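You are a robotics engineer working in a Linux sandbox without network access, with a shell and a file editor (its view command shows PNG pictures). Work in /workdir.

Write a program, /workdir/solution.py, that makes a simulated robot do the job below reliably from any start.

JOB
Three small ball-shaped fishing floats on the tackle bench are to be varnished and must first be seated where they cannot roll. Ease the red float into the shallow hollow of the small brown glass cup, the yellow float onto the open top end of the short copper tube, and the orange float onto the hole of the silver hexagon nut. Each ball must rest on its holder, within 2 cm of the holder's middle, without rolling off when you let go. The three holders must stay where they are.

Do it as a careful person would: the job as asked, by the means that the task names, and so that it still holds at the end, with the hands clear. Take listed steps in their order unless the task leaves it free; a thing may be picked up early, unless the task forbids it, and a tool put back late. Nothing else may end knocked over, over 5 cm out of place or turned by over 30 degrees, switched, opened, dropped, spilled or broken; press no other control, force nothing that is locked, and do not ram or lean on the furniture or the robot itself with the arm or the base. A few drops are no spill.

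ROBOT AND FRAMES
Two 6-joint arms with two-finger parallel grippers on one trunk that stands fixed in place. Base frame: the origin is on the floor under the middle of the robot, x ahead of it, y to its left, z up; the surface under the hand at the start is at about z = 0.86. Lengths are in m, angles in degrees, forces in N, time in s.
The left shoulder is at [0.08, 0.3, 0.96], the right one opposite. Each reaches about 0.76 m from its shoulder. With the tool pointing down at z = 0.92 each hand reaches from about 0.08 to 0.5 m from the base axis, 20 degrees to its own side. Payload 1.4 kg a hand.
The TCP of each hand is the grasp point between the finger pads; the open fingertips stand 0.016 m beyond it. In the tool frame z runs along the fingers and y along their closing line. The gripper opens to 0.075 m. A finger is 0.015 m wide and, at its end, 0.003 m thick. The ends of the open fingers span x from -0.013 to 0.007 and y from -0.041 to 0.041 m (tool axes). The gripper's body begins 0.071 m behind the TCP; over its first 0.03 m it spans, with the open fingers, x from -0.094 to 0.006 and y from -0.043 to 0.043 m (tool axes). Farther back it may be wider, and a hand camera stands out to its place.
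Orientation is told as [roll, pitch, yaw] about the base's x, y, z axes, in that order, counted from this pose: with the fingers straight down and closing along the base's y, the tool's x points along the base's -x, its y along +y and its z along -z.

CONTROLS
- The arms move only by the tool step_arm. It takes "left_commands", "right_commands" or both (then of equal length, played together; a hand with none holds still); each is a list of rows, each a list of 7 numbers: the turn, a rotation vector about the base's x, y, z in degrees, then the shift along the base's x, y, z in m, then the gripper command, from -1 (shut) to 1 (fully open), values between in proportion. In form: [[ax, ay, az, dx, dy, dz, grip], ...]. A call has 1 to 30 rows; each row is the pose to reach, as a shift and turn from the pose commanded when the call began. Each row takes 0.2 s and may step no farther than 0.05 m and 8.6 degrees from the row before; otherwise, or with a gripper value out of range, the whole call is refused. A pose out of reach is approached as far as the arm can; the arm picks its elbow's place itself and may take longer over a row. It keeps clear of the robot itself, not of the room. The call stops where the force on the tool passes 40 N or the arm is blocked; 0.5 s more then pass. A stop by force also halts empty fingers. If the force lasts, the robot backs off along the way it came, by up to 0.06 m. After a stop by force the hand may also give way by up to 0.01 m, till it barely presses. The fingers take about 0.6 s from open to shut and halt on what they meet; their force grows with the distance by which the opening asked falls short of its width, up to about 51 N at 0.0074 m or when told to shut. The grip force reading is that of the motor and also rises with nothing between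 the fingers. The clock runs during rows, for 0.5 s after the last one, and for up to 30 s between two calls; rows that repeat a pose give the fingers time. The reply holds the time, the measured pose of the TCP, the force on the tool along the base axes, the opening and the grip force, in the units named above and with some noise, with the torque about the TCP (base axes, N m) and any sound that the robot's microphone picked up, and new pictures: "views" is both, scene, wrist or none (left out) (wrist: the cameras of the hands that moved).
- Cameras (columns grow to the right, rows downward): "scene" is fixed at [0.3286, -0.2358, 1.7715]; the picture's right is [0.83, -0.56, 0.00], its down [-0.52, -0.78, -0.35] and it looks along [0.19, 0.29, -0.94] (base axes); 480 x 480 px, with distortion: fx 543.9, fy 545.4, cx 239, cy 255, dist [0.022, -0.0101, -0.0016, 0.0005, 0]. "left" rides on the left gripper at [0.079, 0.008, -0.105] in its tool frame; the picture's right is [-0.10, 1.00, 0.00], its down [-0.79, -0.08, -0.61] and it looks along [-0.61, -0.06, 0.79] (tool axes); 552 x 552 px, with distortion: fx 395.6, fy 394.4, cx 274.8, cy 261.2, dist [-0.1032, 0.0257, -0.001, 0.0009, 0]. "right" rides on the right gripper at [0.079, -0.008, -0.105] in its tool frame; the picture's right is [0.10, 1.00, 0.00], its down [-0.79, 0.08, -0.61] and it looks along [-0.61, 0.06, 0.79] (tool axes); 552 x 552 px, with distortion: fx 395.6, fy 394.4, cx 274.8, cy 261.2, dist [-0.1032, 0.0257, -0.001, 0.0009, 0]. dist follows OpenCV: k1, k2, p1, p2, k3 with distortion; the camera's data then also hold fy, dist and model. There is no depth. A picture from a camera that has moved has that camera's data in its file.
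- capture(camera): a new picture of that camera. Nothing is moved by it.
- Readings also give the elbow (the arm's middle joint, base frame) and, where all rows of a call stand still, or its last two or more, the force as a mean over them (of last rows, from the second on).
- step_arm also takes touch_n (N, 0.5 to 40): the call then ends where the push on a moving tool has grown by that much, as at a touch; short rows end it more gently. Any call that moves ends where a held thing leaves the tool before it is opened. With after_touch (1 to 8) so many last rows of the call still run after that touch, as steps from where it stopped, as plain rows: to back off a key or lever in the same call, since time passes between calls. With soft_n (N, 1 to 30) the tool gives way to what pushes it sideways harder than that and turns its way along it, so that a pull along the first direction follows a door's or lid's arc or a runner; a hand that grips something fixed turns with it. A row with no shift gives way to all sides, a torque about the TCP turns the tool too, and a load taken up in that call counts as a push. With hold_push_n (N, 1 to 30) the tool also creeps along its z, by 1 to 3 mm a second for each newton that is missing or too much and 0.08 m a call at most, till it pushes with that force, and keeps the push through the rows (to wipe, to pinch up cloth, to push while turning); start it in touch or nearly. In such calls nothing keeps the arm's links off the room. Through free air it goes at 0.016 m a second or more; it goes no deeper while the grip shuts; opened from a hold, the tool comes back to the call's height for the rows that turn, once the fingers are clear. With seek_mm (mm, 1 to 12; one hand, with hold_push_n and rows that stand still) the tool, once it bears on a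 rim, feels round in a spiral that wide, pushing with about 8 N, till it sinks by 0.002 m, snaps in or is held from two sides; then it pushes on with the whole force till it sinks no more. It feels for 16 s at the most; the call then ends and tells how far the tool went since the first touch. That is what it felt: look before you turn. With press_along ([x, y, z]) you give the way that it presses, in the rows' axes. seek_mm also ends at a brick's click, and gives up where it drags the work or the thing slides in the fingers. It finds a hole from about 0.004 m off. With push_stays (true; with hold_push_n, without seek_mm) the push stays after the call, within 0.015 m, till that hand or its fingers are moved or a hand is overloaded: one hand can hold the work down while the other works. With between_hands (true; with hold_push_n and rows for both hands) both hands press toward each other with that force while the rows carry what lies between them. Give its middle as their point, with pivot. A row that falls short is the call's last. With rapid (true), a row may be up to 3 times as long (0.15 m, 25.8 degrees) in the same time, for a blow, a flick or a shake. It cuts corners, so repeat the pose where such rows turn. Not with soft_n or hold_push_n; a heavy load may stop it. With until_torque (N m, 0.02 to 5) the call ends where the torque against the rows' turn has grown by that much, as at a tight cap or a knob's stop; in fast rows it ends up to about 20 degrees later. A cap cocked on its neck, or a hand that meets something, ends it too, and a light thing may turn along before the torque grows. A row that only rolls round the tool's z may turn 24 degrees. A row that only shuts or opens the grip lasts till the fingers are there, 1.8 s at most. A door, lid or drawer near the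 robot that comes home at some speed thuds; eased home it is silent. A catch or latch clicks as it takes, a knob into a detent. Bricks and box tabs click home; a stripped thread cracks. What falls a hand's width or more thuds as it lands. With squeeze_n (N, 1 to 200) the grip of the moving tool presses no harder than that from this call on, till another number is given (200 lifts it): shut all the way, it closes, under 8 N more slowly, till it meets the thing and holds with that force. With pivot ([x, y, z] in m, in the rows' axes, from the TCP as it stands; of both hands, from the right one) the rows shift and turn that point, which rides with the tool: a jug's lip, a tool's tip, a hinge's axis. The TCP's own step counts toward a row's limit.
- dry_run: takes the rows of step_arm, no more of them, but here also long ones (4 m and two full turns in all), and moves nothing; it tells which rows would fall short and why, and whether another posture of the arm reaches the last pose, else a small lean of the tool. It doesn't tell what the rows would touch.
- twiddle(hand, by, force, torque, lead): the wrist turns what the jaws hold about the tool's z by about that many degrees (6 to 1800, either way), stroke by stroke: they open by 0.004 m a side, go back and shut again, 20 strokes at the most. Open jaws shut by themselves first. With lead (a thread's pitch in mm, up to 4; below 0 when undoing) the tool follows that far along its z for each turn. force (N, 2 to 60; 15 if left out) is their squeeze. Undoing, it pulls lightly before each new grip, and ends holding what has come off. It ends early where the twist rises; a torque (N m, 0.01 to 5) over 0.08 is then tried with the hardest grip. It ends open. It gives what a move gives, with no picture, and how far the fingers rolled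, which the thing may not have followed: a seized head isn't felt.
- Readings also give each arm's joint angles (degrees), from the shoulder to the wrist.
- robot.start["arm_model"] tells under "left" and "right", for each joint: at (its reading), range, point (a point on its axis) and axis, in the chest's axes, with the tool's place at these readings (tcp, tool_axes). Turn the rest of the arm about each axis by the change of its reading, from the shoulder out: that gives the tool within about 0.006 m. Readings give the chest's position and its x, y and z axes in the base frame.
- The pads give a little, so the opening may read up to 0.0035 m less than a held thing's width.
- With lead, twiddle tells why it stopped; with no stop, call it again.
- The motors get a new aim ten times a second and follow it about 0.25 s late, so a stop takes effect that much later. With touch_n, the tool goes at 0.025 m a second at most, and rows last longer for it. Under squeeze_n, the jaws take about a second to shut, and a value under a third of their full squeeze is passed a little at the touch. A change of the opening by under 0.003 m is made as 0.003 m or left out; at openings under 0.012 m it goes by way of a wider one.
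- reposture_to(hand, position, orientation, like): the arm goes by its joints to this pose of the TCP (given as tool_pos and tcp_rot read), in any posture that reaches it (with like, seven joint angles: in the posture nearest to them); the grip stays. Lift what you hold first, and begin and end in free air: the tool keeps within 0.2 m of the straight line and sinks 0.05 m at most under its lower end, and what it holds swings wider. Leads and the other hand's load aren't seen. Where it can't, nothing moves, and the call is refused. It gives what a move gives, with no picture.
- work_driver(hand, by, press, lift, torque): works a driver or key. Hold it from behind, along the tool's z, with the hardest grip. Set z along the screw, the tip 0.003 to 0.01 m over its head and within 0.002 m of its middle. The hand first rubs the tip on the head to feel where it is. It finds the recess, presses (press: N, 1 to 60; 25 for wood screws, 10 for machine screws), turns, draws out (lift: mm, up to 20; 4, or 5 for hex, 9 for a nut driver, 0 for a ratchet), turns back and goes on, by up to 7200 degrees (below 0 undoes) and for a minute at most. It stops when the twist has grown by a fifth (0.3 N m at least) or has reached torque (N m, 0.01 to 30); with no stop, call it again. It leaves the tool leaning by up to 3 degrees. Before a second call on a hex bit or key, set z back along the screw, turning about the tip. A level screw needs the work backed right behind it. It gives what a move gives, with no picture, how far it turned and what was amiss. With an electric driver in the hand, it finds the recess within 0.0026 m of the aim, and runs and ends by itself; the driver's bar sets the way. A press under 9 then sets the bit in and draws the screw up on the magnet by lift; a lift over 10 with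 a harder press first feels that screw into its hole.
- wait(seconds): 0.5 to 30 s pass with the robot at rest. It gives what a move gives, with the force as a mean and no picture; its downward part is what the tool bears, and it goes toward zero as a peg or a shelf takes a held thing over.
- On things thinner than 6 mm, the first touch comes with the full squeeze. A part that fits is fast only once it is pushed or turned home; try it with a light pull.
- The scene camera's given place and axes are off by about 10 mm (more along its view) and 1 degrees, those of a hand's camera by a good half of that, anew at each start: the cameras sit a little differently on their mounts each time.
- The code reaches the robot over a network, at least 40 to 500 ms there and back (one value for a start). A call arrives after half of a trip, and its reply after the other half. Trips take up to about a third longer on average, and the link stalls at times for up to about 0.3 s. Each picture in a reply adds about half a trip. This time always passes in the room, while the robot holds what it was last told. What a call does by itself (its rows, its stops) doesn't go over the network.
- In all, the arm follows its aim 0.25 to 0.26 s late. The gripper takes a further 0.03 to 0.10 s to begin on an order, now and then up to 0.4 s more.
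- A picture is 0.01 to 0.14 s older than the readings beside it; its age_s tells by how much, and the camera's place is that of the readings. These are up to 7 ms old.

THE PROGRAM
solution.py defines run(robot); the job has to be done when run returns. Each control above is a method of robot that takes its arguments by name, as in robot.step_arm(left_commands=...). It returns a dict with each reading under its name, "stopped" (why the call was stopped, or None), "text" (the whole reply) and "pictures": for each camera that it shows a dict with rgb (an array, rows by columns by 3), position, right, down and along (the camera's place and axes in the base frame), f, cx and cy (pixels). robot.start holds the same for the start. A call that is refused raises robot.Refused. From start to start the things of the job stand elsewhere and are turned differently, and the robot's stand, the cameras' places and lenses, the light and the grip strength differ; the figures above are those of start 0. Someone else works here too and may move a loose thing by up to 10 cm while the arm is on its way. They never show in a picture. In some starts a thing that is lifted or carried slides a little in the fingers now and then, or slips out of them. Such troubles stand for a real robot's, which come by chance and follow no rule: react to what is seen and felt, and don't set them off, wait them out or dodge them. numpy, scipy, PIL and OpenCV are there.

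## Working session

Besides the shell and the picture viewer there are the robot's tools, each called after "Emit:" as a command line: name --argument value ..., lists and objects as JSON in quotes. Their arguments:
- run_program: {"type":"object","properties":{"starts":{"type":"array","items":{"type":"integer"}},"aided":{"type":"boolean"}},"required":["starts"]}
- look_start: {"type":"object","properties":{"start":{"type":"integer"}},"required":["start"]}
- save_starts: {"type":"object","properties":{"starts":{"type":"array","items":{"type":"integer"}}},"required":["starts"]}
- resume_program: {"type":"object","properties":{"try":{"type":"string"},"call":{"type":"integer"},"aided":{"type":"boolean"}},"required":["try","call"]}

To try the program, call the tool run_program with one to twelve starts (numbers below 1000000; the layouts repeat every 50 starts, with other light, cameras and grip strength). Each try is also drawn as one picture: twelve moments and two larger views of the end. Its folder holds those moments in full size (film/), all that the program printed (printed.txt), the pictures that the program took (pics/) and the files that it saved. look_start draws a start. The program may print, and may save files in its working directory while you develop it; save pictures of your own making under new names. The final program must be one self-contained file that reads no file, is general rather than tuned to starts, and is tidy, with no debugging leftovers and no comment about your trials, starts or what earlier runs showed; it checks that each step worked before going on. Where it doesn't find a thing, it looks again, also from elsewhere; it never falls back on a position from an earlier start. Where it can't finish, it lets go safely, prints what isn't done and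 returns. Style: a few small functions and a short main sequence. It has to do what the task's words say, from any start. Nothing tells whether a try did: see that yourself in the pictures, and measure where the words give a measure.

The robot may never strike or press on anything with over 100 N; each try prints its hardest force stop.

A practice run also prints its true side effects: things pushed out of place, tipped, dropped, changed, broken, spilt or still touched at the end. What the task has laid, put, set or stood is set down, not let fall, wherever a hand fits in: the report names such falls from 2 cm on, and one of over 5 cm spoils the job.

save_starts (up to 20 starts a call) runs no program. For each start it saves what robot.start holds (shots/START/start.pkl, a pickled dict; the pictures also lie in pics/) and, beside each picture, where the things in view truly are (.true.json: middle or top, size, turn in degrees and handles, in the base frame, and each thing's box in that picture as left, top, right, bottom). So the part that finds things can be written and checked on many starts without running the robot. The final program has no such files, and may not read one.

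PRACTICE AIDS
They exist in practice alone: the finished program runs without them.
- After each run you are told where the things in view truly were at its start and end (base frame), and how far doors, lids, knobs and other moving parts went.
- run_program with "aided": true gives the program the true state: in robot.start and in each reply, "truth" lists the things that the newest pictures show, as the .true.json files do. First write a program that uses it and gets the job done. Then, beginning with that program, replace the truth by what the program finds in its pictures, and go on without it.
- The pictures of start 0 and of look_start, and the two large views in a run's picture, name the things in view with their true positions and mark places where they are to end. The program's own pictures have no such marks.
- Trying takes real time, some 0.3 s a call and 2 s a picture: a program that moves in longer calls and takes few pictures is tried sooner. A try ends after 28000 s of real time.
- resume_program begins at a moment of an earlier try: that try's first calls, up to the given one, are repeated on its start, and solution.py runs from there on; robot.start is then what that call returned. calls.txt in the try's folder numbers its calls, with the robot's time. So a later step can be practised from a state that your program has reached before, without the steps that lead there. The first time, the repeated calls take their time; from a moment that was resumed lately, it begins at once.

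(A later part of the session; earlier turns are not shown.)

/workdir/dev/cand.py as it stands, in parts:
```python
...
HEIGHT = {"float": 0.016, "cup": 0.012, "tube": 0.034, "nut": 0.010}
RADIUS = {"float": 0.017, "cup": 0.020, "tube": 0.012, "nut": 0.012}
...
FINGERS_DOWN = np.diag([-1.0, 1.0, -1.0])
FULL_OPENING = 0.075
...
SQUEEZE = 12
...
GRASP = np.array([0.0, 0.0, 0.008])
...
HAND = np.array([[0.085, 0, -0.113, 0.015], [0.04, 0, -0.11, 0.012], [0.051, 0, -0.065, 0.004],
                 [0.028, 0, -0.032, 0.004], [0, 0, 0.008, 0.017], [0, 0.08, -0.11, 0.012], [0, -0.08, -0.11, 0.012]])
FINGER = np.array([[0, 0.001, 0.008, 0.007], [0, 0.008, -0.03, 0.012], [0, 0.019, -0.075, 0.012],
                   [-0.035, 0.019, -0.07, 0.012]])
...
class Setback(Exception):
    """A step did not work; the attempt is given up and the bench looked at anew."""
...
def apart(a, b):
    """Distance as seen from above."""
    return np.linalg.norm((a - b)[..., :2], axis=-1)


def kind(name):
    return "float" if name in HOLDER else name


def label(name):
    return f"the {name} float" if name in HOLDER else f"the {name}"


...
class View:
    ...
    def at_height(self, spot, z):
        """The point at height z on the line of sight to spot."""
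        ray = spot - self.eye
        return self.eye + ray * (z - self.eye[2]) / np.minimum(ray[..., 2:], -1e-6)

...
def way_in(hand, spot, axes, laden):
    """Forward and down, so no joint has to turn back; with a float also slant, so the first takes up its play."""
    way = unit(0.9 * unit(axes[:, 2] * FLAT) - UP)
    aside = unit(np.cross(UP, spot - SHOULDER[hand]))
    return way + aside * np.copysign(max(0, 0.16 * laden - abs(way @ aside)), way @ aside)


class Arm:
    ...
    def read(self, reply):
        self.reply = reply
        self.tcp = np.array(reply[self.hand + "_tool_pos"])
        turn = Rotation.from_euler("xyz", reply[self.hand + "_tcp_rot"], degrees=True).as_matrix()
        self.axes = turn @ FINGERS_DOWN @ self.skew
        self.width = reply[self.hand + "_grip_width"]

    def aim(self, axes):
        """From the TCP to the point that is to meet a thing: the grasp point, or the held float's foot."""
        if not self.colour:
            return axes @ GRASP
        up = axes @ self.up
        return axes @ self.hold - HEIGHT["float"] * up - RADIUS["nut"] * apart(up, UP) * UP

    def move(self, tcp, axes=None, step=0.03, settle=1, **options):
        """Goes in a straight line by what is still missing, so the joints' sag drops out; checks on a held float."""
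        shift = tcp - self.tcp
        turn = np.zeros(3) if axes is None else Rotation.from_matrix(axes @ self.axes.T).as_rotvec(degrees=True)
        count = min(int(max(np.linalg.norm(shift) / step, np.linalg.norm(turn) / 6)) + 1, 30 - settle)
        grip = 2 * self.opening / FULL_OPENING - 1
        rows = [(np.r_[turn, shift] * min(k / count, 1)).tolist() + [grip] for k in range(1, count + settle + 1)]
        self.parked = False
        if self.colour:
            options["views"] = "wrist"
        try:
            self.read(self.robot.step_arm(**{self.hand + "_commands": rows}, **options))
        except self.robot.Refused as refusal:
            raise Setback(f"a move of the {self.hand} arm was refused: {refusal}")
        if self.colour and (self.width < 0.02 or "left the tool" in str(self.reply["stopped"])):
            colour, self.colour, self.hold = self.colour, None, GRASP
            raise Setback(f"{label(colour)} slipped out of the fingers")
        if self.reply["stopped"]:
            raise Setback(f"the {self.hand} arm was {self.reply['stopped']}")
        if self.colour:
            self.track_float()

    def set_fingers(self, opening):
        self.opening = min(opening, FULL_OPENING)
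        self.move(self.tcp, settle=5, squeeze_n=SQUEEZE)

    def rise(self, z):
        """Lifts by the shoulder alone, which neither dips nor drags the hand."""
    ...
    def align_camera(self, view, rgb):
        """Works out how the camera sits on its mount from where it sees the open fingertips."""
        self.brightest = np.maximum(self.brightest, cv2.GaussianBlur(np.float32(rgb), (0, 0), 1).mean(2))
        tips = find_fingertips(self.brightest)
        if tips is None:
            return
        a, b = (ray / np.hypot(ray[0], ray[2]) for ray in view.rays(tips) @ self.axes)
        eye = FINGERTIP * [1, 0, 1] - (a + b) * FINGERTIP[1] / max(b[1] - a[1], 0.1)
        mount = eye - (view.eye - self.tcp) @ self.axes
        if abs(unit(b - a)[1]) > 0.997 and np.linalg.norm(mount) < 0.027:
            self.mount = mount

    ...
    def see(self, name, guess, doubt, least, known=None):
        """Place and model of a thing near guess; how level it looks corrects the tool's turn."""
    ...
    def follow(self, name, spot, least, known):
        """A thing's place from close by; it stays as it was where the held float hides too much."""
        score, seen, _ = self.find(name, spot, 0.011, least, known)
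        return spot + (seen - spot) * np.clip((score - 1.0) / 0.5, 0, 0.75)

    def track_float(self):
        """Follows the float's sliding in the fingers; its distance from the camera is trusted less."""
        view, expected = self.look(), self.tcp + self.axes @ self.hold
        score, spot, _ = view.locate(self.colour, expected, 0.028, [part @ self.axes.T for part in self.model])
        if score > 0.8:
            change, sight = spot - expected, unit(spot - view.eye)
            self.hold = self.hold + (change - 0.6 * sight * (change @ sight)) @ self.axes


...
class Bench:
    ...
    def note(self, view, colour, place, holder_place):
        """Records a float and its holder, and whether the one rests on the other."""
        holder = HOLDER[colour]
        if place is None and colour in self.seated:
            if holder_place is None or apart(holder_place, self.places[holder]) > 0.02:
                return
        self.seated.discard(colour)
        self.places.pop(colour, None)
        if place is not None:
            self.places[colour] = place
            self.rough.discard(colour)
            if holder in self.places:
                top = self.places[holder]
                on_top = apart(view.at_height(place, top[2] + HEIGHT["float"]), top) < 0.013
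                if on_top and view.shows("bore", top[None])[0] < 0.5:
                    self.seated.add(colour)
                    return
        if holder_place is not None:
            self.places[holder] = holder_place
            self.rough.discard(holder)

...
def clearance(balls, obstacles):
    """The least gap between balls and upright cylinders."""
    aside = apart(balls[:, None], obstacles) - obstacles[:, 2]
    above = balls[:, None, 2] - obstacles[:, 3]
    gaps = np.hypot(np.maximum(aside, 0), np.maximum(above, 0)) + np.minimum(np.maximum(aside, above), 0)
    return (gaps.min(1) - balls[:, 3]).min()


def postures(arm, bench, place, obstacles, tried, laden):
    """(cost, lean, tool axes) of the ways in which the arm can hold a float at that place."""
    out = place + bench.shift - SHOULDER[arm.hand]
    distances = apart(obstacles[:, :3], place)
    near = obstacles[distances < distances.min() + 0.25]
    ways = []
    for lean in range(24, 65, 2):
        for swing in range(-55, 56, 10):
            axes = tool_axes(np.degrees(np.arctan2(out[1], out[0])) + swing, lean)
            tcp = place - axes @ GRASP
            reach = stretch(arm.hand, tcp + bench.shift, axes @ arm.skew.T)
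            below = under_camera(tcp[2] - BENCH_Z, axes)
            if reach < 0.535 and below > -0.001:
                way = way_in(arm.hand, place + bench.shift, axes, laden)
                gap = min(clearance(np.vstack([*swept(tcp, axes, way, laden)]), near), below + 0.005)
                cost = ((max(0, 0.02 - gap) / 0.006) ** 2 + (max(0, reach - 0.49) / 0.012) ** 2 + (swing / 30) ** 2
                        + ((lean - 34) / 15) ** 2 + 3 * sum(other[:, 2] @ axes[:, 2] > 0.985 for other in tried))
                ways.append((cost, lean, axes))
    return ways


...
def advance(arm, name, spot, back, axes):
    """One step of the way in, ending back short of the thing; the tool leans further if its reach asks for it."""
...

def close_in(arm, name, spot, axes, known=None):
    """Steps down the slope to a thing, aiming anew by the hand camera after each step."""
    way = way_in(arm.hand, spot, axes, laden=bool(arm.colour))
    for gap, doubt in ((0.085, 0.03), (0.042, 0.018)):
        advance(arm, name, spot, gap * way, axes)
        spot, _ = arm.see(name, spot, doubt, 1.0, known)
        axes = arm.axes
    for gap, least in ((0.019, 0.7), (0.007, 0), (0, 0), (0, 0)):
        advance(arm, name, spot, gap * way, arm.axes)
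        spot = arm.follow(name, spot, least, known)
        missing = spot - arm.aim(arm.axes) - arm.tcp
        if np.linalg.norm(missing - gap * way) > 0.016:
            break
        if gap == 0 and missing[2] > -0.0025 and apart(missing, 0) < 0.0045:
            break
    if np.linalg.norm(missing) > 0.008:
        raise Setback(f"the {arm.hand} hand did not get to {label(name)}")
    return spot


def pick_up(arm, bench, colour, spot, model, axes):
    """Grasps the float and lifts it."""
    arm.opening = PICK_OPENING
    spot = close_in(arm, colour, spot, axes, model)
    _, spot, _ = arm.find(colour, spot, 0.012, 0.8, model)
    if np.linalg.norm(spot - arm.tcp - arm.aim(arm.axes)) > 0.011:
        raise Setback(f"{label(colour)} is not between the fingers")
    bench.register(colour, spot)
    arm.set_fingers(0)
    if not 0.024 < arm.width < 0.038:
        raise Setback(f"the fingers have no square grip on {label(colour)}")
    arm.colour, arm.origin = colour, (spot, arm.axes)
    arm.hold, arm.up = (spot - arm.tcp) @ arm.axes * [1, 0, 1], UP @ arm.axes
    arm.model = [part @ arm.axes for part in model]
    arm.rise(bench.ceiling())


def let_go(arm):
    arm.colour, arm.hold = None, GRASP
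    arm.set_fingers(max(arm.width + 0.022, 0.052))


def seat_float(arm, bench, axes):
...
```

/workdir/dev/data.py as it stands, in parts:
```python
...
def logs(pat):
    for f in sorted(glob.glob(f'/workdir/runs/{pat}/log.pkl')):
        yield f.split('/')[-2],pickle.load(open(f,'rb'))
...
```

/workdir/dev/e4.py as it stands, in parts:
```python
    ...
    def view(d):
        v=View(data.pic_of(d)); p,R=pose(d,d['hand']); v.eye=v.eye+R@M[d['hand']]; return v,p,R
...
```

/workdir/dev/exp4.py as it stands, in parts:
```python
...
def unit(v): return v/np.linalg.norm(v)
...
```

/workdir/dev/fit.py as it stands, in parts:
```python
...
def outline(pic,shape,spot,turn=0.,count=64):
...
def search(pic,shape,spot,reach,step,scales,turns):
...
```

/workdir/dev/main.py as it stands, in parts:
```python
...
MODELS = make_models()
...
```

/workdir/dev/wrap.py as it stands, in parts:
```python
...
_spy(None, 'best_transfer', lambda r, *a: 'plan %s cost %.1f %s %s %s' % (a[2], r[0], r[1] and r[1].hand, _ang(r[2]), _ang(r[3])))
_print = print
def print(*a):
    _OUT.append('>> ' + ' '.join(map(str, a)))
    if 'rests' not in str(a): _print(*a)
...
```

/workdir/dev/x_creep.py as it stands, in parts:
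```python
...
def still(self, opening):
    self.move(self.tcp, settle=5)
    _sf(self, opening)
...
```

```bash
cd /workdir && export OMP_NUM_THREADS=1 && sed -n '1,200p' runs/030_start49/out.txt | awk '/^4[0-9] |^5[0-2] /{f=1} /^53 /{f=0} f' | cut -c1-170; cat >> dev/q1.py <<'E'
    for mount in ([0,0,0],):
        prof=[]
        mod=m if run_=='033_start49' else MODELS['float'][1][0]
        sight=unit(a-v.eye)
        for d in np.arange(.125,.175,.003):
            prof.append('%d:%.2f'%(d*1e3,v.search(col,[mod],v.eye+sight*d,8,.5,[1])[0]))
        print('  holder at %.0f'%(np.linalg.norm(b-v.eye)*1e3),'true float at %.0f'%(np.linalg.norm(b+np.array(fl)-ho-v.eye)*1e3),' '.join(prof))
E
python dev/q1.py
```

```text
40 pick_up/close_in/advance l [0.5795, -0.0763, 0.908] miss [ 2.8 -1.3  4.3] w0.058 F[-5.6, 5.0, 0.0] 
    locate yellow 1.73 moved [ 0.  -0.8  0.1]
41 pick_up/close_in/advance l [0.5789, -0.078, 0.8974] miss [-1.2  0.7 -1. ] w0.058 F[-3.9, 3.4, 0.1] 
    locate yellow 1.72 moved [-0.3 -0.3  0. ]
    locate yellow 1.71 moved [-0.  -0.1 -0.1]
42 pick_up/set_fingers l [0.5795, -0.0793, 0.898] miss [ 0.6 -1.3  0.6] w0.030 F[-4.4, 4.1, 0.5] 
43 pick_up/rise l [0.5817, -0.0811, 0.9622] miss [  0.1  -0.3 -21.1] w0.030 F[8.9, -5.8, 0.1] 
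    locate yellow 1.58 moved [ -1.1   0.5 -13.9]
    hold [11.6 -0.6 15. ]
44 pick_up/rise l [0.5811, -0.0814, 0.9816] miss [-0.3 -0.5 -1.8] w0.030 F[-0.6, 0.8, -2.9] 
    locate yellow 1.73 moved [-0.4  0.4  0.1]
    hold [11.6 -0.5 14.7]
45 seat_float/stand_off l [0.598, 0.111, 1.0336] miss [-1.4 -2.9  7.8] w0.030 F[-2.1, 0.9, -2.6] 
    locate yellow 1.82 moved [-0.7 -0.2 -0.1]
    hold [11.9 -0.8 14.6]
    locate tube 2.54 moved [-2.3  9.8 -1.8]
    locate tube 2.66 moved [-0.   0.4  0.1]
    skew [ 0.9  4.5 -1.2] mount [ 20.5  -1.8 -15.3] 
46 seat_float/close_in/advance l [0.6382, 0.1291, 1.0193] miss [-1.9  2.  11.9] w0.030 F[-12.0, 4.7, -5.6] 
    locate yellow 1.89 moved [-0.5  0.3  0.5]
    hold [11.6 -0.5 14.2]
    locate tube 2.70 moved [ 0.9 -0.7  0. ]
    locate tube 2.71 moved [ 0.1  0.2 -0.1]
    skew [ 0.7  4.5 -0.9] mount [ 20.5  -1.8 -15.3] 
47 seat_float/close_in/advance l [0.6683, 0.1254, 0.9743] miss [-1.  -1.  -0.4] w0.029 F[-8.1, 2.4, -1.2] 
    locate yellow 2.05 moved [-0.7 -0.  -1.9]
    hold [13.4 -0.5 15.1]
    locate tube 2.61 moved [ 1.4 -0.6 -0. ]
    locate tube 2.62 moved [-0.7  0.1  0.3]
    skew [ 0.7  4.6 -0.9] mount [ 20.5  -1.8 -15.3] 
48 seat_float/close_in/advance l [0.6901, 0.1243, 0.9648] miss [ 4.1 -1.3  5. ] w0.029 F[-9.1, 3.0, -2.5] 
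    locate yellow 1.99 moved [ 0.6  0.  -0.2]
    hold [13.3 -0.4 15.4]
    locate tube 2.40 moved [ 1.2 -0.9  0.9]
49 seat_float/close_in/advance l [0.6934, 0.1255, 0.956] miss [-0.7  0.6  4.4] w0.029 F[-0.3, -0.1, 1.1] 
    locate yellow 2.09 moved [0.  0.1 0.2]
    hold [13.2 -0.3 15.3]
    locate tube 2.54 moved [ 0.6 -0.3  0. ]
50 seat_float/close_in/advance l [0.6978, 0.1254, 0.9461] miss [-1.4  0.9 -0.2] w0.029 F[-8.6, 2.0, 0.3] 
    locate yellow 2.18 moved [-0.  -0.3  0.3]
    hold [13.  -0.6 15.1]
    locate tube 2.10 moved [ 3.  -0.6 -1.1]
51 seat_float/let_go/set_fingers l [0.6978, 0.1254, 0.9462] miss [0.  0.  0.1] w0.052 F[-8.9, 2.2, 0.5] 
52 withdraw/clear_away/rise l [0.6973, 0.1252, 0.9787] miss [  0.7  -0.5 -24.7] w0.052 F[-4.1, 0.7, -2.4] 
033_start49 scores 1.11 2.21 seen [-14.4   8.   16.4] true [-8.  5. 17.] stem [-0.9  0.3 -0.3] hold [-21.1   0.1  24.3] [-5.1  0.2 -0.1]
  holder at 169 true float at 160 125:0.73 128:0.80 131:0.86 134:0.90 137:1.00 140:1.12 143:1.18 146:1.14 149:1.20 152:1.32 155:1.36 158:1.25 161:1.21 164:1.27 167:1.32 170:1.27 173:1.24
034_start49 scores 0.77 1.64 seen [-8.8  5.2  9.8] true [ 7. -4. 17.] stem [-0.5  0.8 -0.3] hold [-8.5  3.4 11. ] [-1.8  2.6  0. ]
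  holder at 145 true float at 154 125:0.49 128:0.50 131:0.54 134:0.55 137:0.53 140:0.59 143:0.62 146:0.65 149:0.64 152:0.63 155:0.64 158:0.57 161:0.55 164:0.55 167:0.54 170:0.58 173:0.62
035_start49 scores 0.75 1.67 seen [-6.   3.8 15.1] true [ 1. -2. 18.] stem [-0. -0.  1.] hold [-14.    1.9  18.3] [-2.8  0.1 -0. ]
  holder at 150 true float at 154 125:0.50 128:0.58 131:0.67 134:0.68 137:0.66 140:0.75 143:0.83 146:0.81 149:0.77 152:0.72 155:0.82 158:0.92 161:0.88 164:0.89 167:0.88 170:0.83 173:0.92
031_start40 scores 1.50 2.39 seen [ 1.  -1.6 18.1] true [ 3. -3. 18.] stem [ 0.8 -0.5  0.3] hold [-4.9 -3.5  7.6] [-3.1  4.   0.1]
  holder at 137 true float at 142 125:0.88 128:0.87 131:0.98 134:0.98 137:1.17 140:1.29 143:1.31 146:1.30 149:1.23 152:1.10 155:1.14 158:1.14 161:1.06 164:1.06 167:1.09 170:1.11 173:1.09
```

```bash
cd /workdir && export OMP_NUM_THREADS=1 && python - <<'E'
import sys; sys.path.insert(0,'dev')
from cand import *; from data import logs
np.set_printoptions(precision=1,suppress=True,linewidth=200)
ax=Rotation.from_euler('xyz',[10.6,-62.6,-28.6],degrees=True).as_matrix()@FINGERS_DOWN@Rotation.from_rotvec([3,5.2,-3.7],degrees=True).as_matrix()
print('heading',np.degrees(np.arctan2(ax[1,2],ax[0,2])),'lean',np.degrees(np.arccos(-ax[2,2])),'y tilt',np.degrees(np.arcsin(ax[2,1])))
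tcp=np.array([.749,-.238,.888])-ax@[.001,0,.0086]
tin=np.array([[.72,-.31,.044,.93]])
for w in(.043,.049):
  f=FINGER+[0,w/2,0,0]
  for b in np.vstack([HAND,f,f*[1,-1,1,1]]):
    g=clearance(np.r_[tcp+ax@b[:3],b[3]][None],tin)
    if g<.02: print(w,b*1e3,'gap %.1f'%(g*1e3))
M=[]
for name,L in logs('0[123]*'):
    for h in('left','right'):
        m=[d['state']['mount'] for t,d in L if d.get('hand')==h and 'state' in d and 'mount' in d['state']]
        if m: M.append(m[-1]*1e3)
M=np.array(M); print(len(M),M.mean(0),M.std(0),np.sort(np.linalg.norm(M,axis=1))[-12:],(np.linalg.norm(M,axis=1)==0).sum())
E
```

```text
heading -19.846239527282737 lean 57.76391990325591 y tilt 0.15849416542528683
0.043 [ 0.  0.  8. 17.] gap 16.6
0.043 [  0.  -22.5   8.    7. ] gap 4.1
0.043 [  0.  -29.5 -30.   12. ] gap 0.3
0.049 [ 0.  0.  8. 17.] gap 16.6
0.049 [  0.  -25.5   8.    7. ] gap 1.1
0.049 [  0.  -32.5 -30.   12. ] gap -2.2
0.049 [  0.  -43.5 -75.   12. ] gap 19.7
108 [ 0.9  0.7 -1.5] [5.6 3.9 5.7] [13.  13.4 13.9 14.2 14.2 14.5 16.2 16.3 18.4 18.4 22.  25.6] 0
```

```bash
cd /workdir && python - <<'E'
s=open('dev/cand.py').read()
def rep(a,b):
    global s
    assert s.count(a)==1,a
    s=s.replace(a,b)
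rep('''    def move(self, tcp, axes=None, step=0.03, settle=1, **options):
        """Goes in a straight line by what is still missing, so the joints' sag drops out; checks on a held float."""
''','''    def move(self, tcp, axes=None, step=0.03, openings=(), **options):
        """Goes in a straight line by what is still missing, so the joints' sag drops out; checks on a held float."""
''')
rep('''        count = min(int(max(np.linalg.norm(shift) / step, np.linalg.norm(turn) / 6)) + 1, 30 - settle)
        grip = 2 * self.opening / FULL_OPENING - 1
        rows = [(np.r_[turn, shift] * min(k / count, 1)).tolist() + [grip] for k in range(1, count + settle + 1)]
''','''        count = min(int(max(np.linalg.norm(shift) / step, np.linalg.norm(turn) / 6)) + 1, 29)
        rows = [np.r_[np.r_[turn, shift] * min(k / count, 1), min(2 * opening / FULL_OPENING - 1, 1)].tolist()
                for k, opening in enumerate(openings or [self.opening] * (count + 1), 1)]
''')
rep('''    def set_fingers(self, opening):
        self.opening = min(opening, FULL_OPENING)
        self.move(self.tcp, settle=5, squeeze_n=SQUEEZE)
''','''    def set_fingers(self, first, then):
        """Gives the fingers one opening and then another while the hand stands still."""
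        self.opening = then
        self.move(self.tcp, openings=[first] * 4 + [then] * 2, squeeze_n=SQUEEZE)
''')
rep("arm.set_fingers(0)","arm.set_fingers(0, 0)")
rep('''def let_go(arm):
    arm.colour, arm.hold = None, GRASP
    arm.set_fingers(max(arm.width + 0.022, 0.052))
''','''def let_go(arm):
    """Loosens the fingers before opening them, so that the float settles without a kick."""
    arm.colour, arm.hold = None, GRASP
    arm.set_fingers(arm.width + 0.005, max(arm.width + 0.018, 0.049))
''')
rep("np.linalg.norm(mount) < 0.027","np.linalg.norm(mount) < 0.036")
rep('''        """Follows the float's sliding in the fingers; its distance from the camera is trusted less."""''',
    '''        """Follows the float's sliding in the fingers; its distance is trusted less, and not from a faint outline."""''')
rep('''            self.hold = self.hold + (change - 0.6 * sight * (change @ sight)) @ self.axes
''','''            distrust = np.interp(score, (1.2, 1.5), (1, 0.6))
            self.hold = self.hold + (change - distrust * sight * (change @ sight)) @ self.axes
''')
rep("if reach < 0.535 and","if reach < 0.555 and")
rep('''on_top = apart(view.at_height(place, top[2] + HEIGHT["float"]), top) < 0.013''','''on_top = apart(view.at_height(place, top[2] + HEIGHT["float"]), top) < 0.009 + RADIUS[holder] / 3''')
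a=s.index('def close_in('); b=s.index('def pick_up(')
s=s[:a]+'''def descend(arm, name, spot, axes, known):
    """Steps down the slope to a thing, aiming anew by the hand camera after each step; gives its place and the miss."""
    way = way_in(arm.hand, spot, axes, laden=bool(arm.colour))
    for gap, doubt in ((0.085, 0.03), (0.042, 0.018)):
        advance(arm, name, spot, gap * way, axes)
        spot, _ = arm.see(name, spot, doubt, 1.0, known)
        axes = arm.axes
    for gap, least in ((0.019, 0.7), (0.007, 0), (0, 0), (0, 0)):
        advance(arm, name, spot, gap * way, arm.axes)
        spot = arm.follow(name, spot, least, known)
        missing = spot - arm.aim(arm.axes) - arm.tcp
        if np.linalg.norm(missing - gap * way) > 0.016:
            raise Setback(f"the {arm.hand} hand did not get to {label(name)}")
        if gap == 0 and missing[2] > -0.0025 and apart(missing, 0) < 0.0045:
            break
    return spot, np.hypot(apart(missing, 0), min(missing[2], 0))


def close_in(arm, name, spot, axes, known=None):
    """Brings the hand to a thing; after too wide a miss it backs off and comes again."""
    for slack in (0.42, 0.5, 0.62):
        spot, miss = descend(arm, name, spot, axes, known)
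        if miss < slack * RADIUS[kind(name)]:
            return spot
        arm.rise(arm.tcp[2] + 0.07)
    raise Setback(f"the {arm.hand} hand keeps missing {label(name)}")


'''+s[b:]
open('dev/cand.py','w').write(s)
E
awk 'length>120{print FILENAME": "FNR": "length}' dev/cand.py; python -m pyflakes dev/cand.py 2>&1 | head; grep -n "descend" dev/wrap.py || sed -i "s/^_print = print/_spy(None, 'descend', lambda r, a, n, *x: 'MISS %s %.1f' % (n, r[1] * 1000))\n_print = print/" dev/wrap.py; cat dev/cand.py dev/wrap.py > solution.py; python -c "import ast;ast.parse(open('solution.py').read())"
```

```text
python3.13: No module named pyflakes
```

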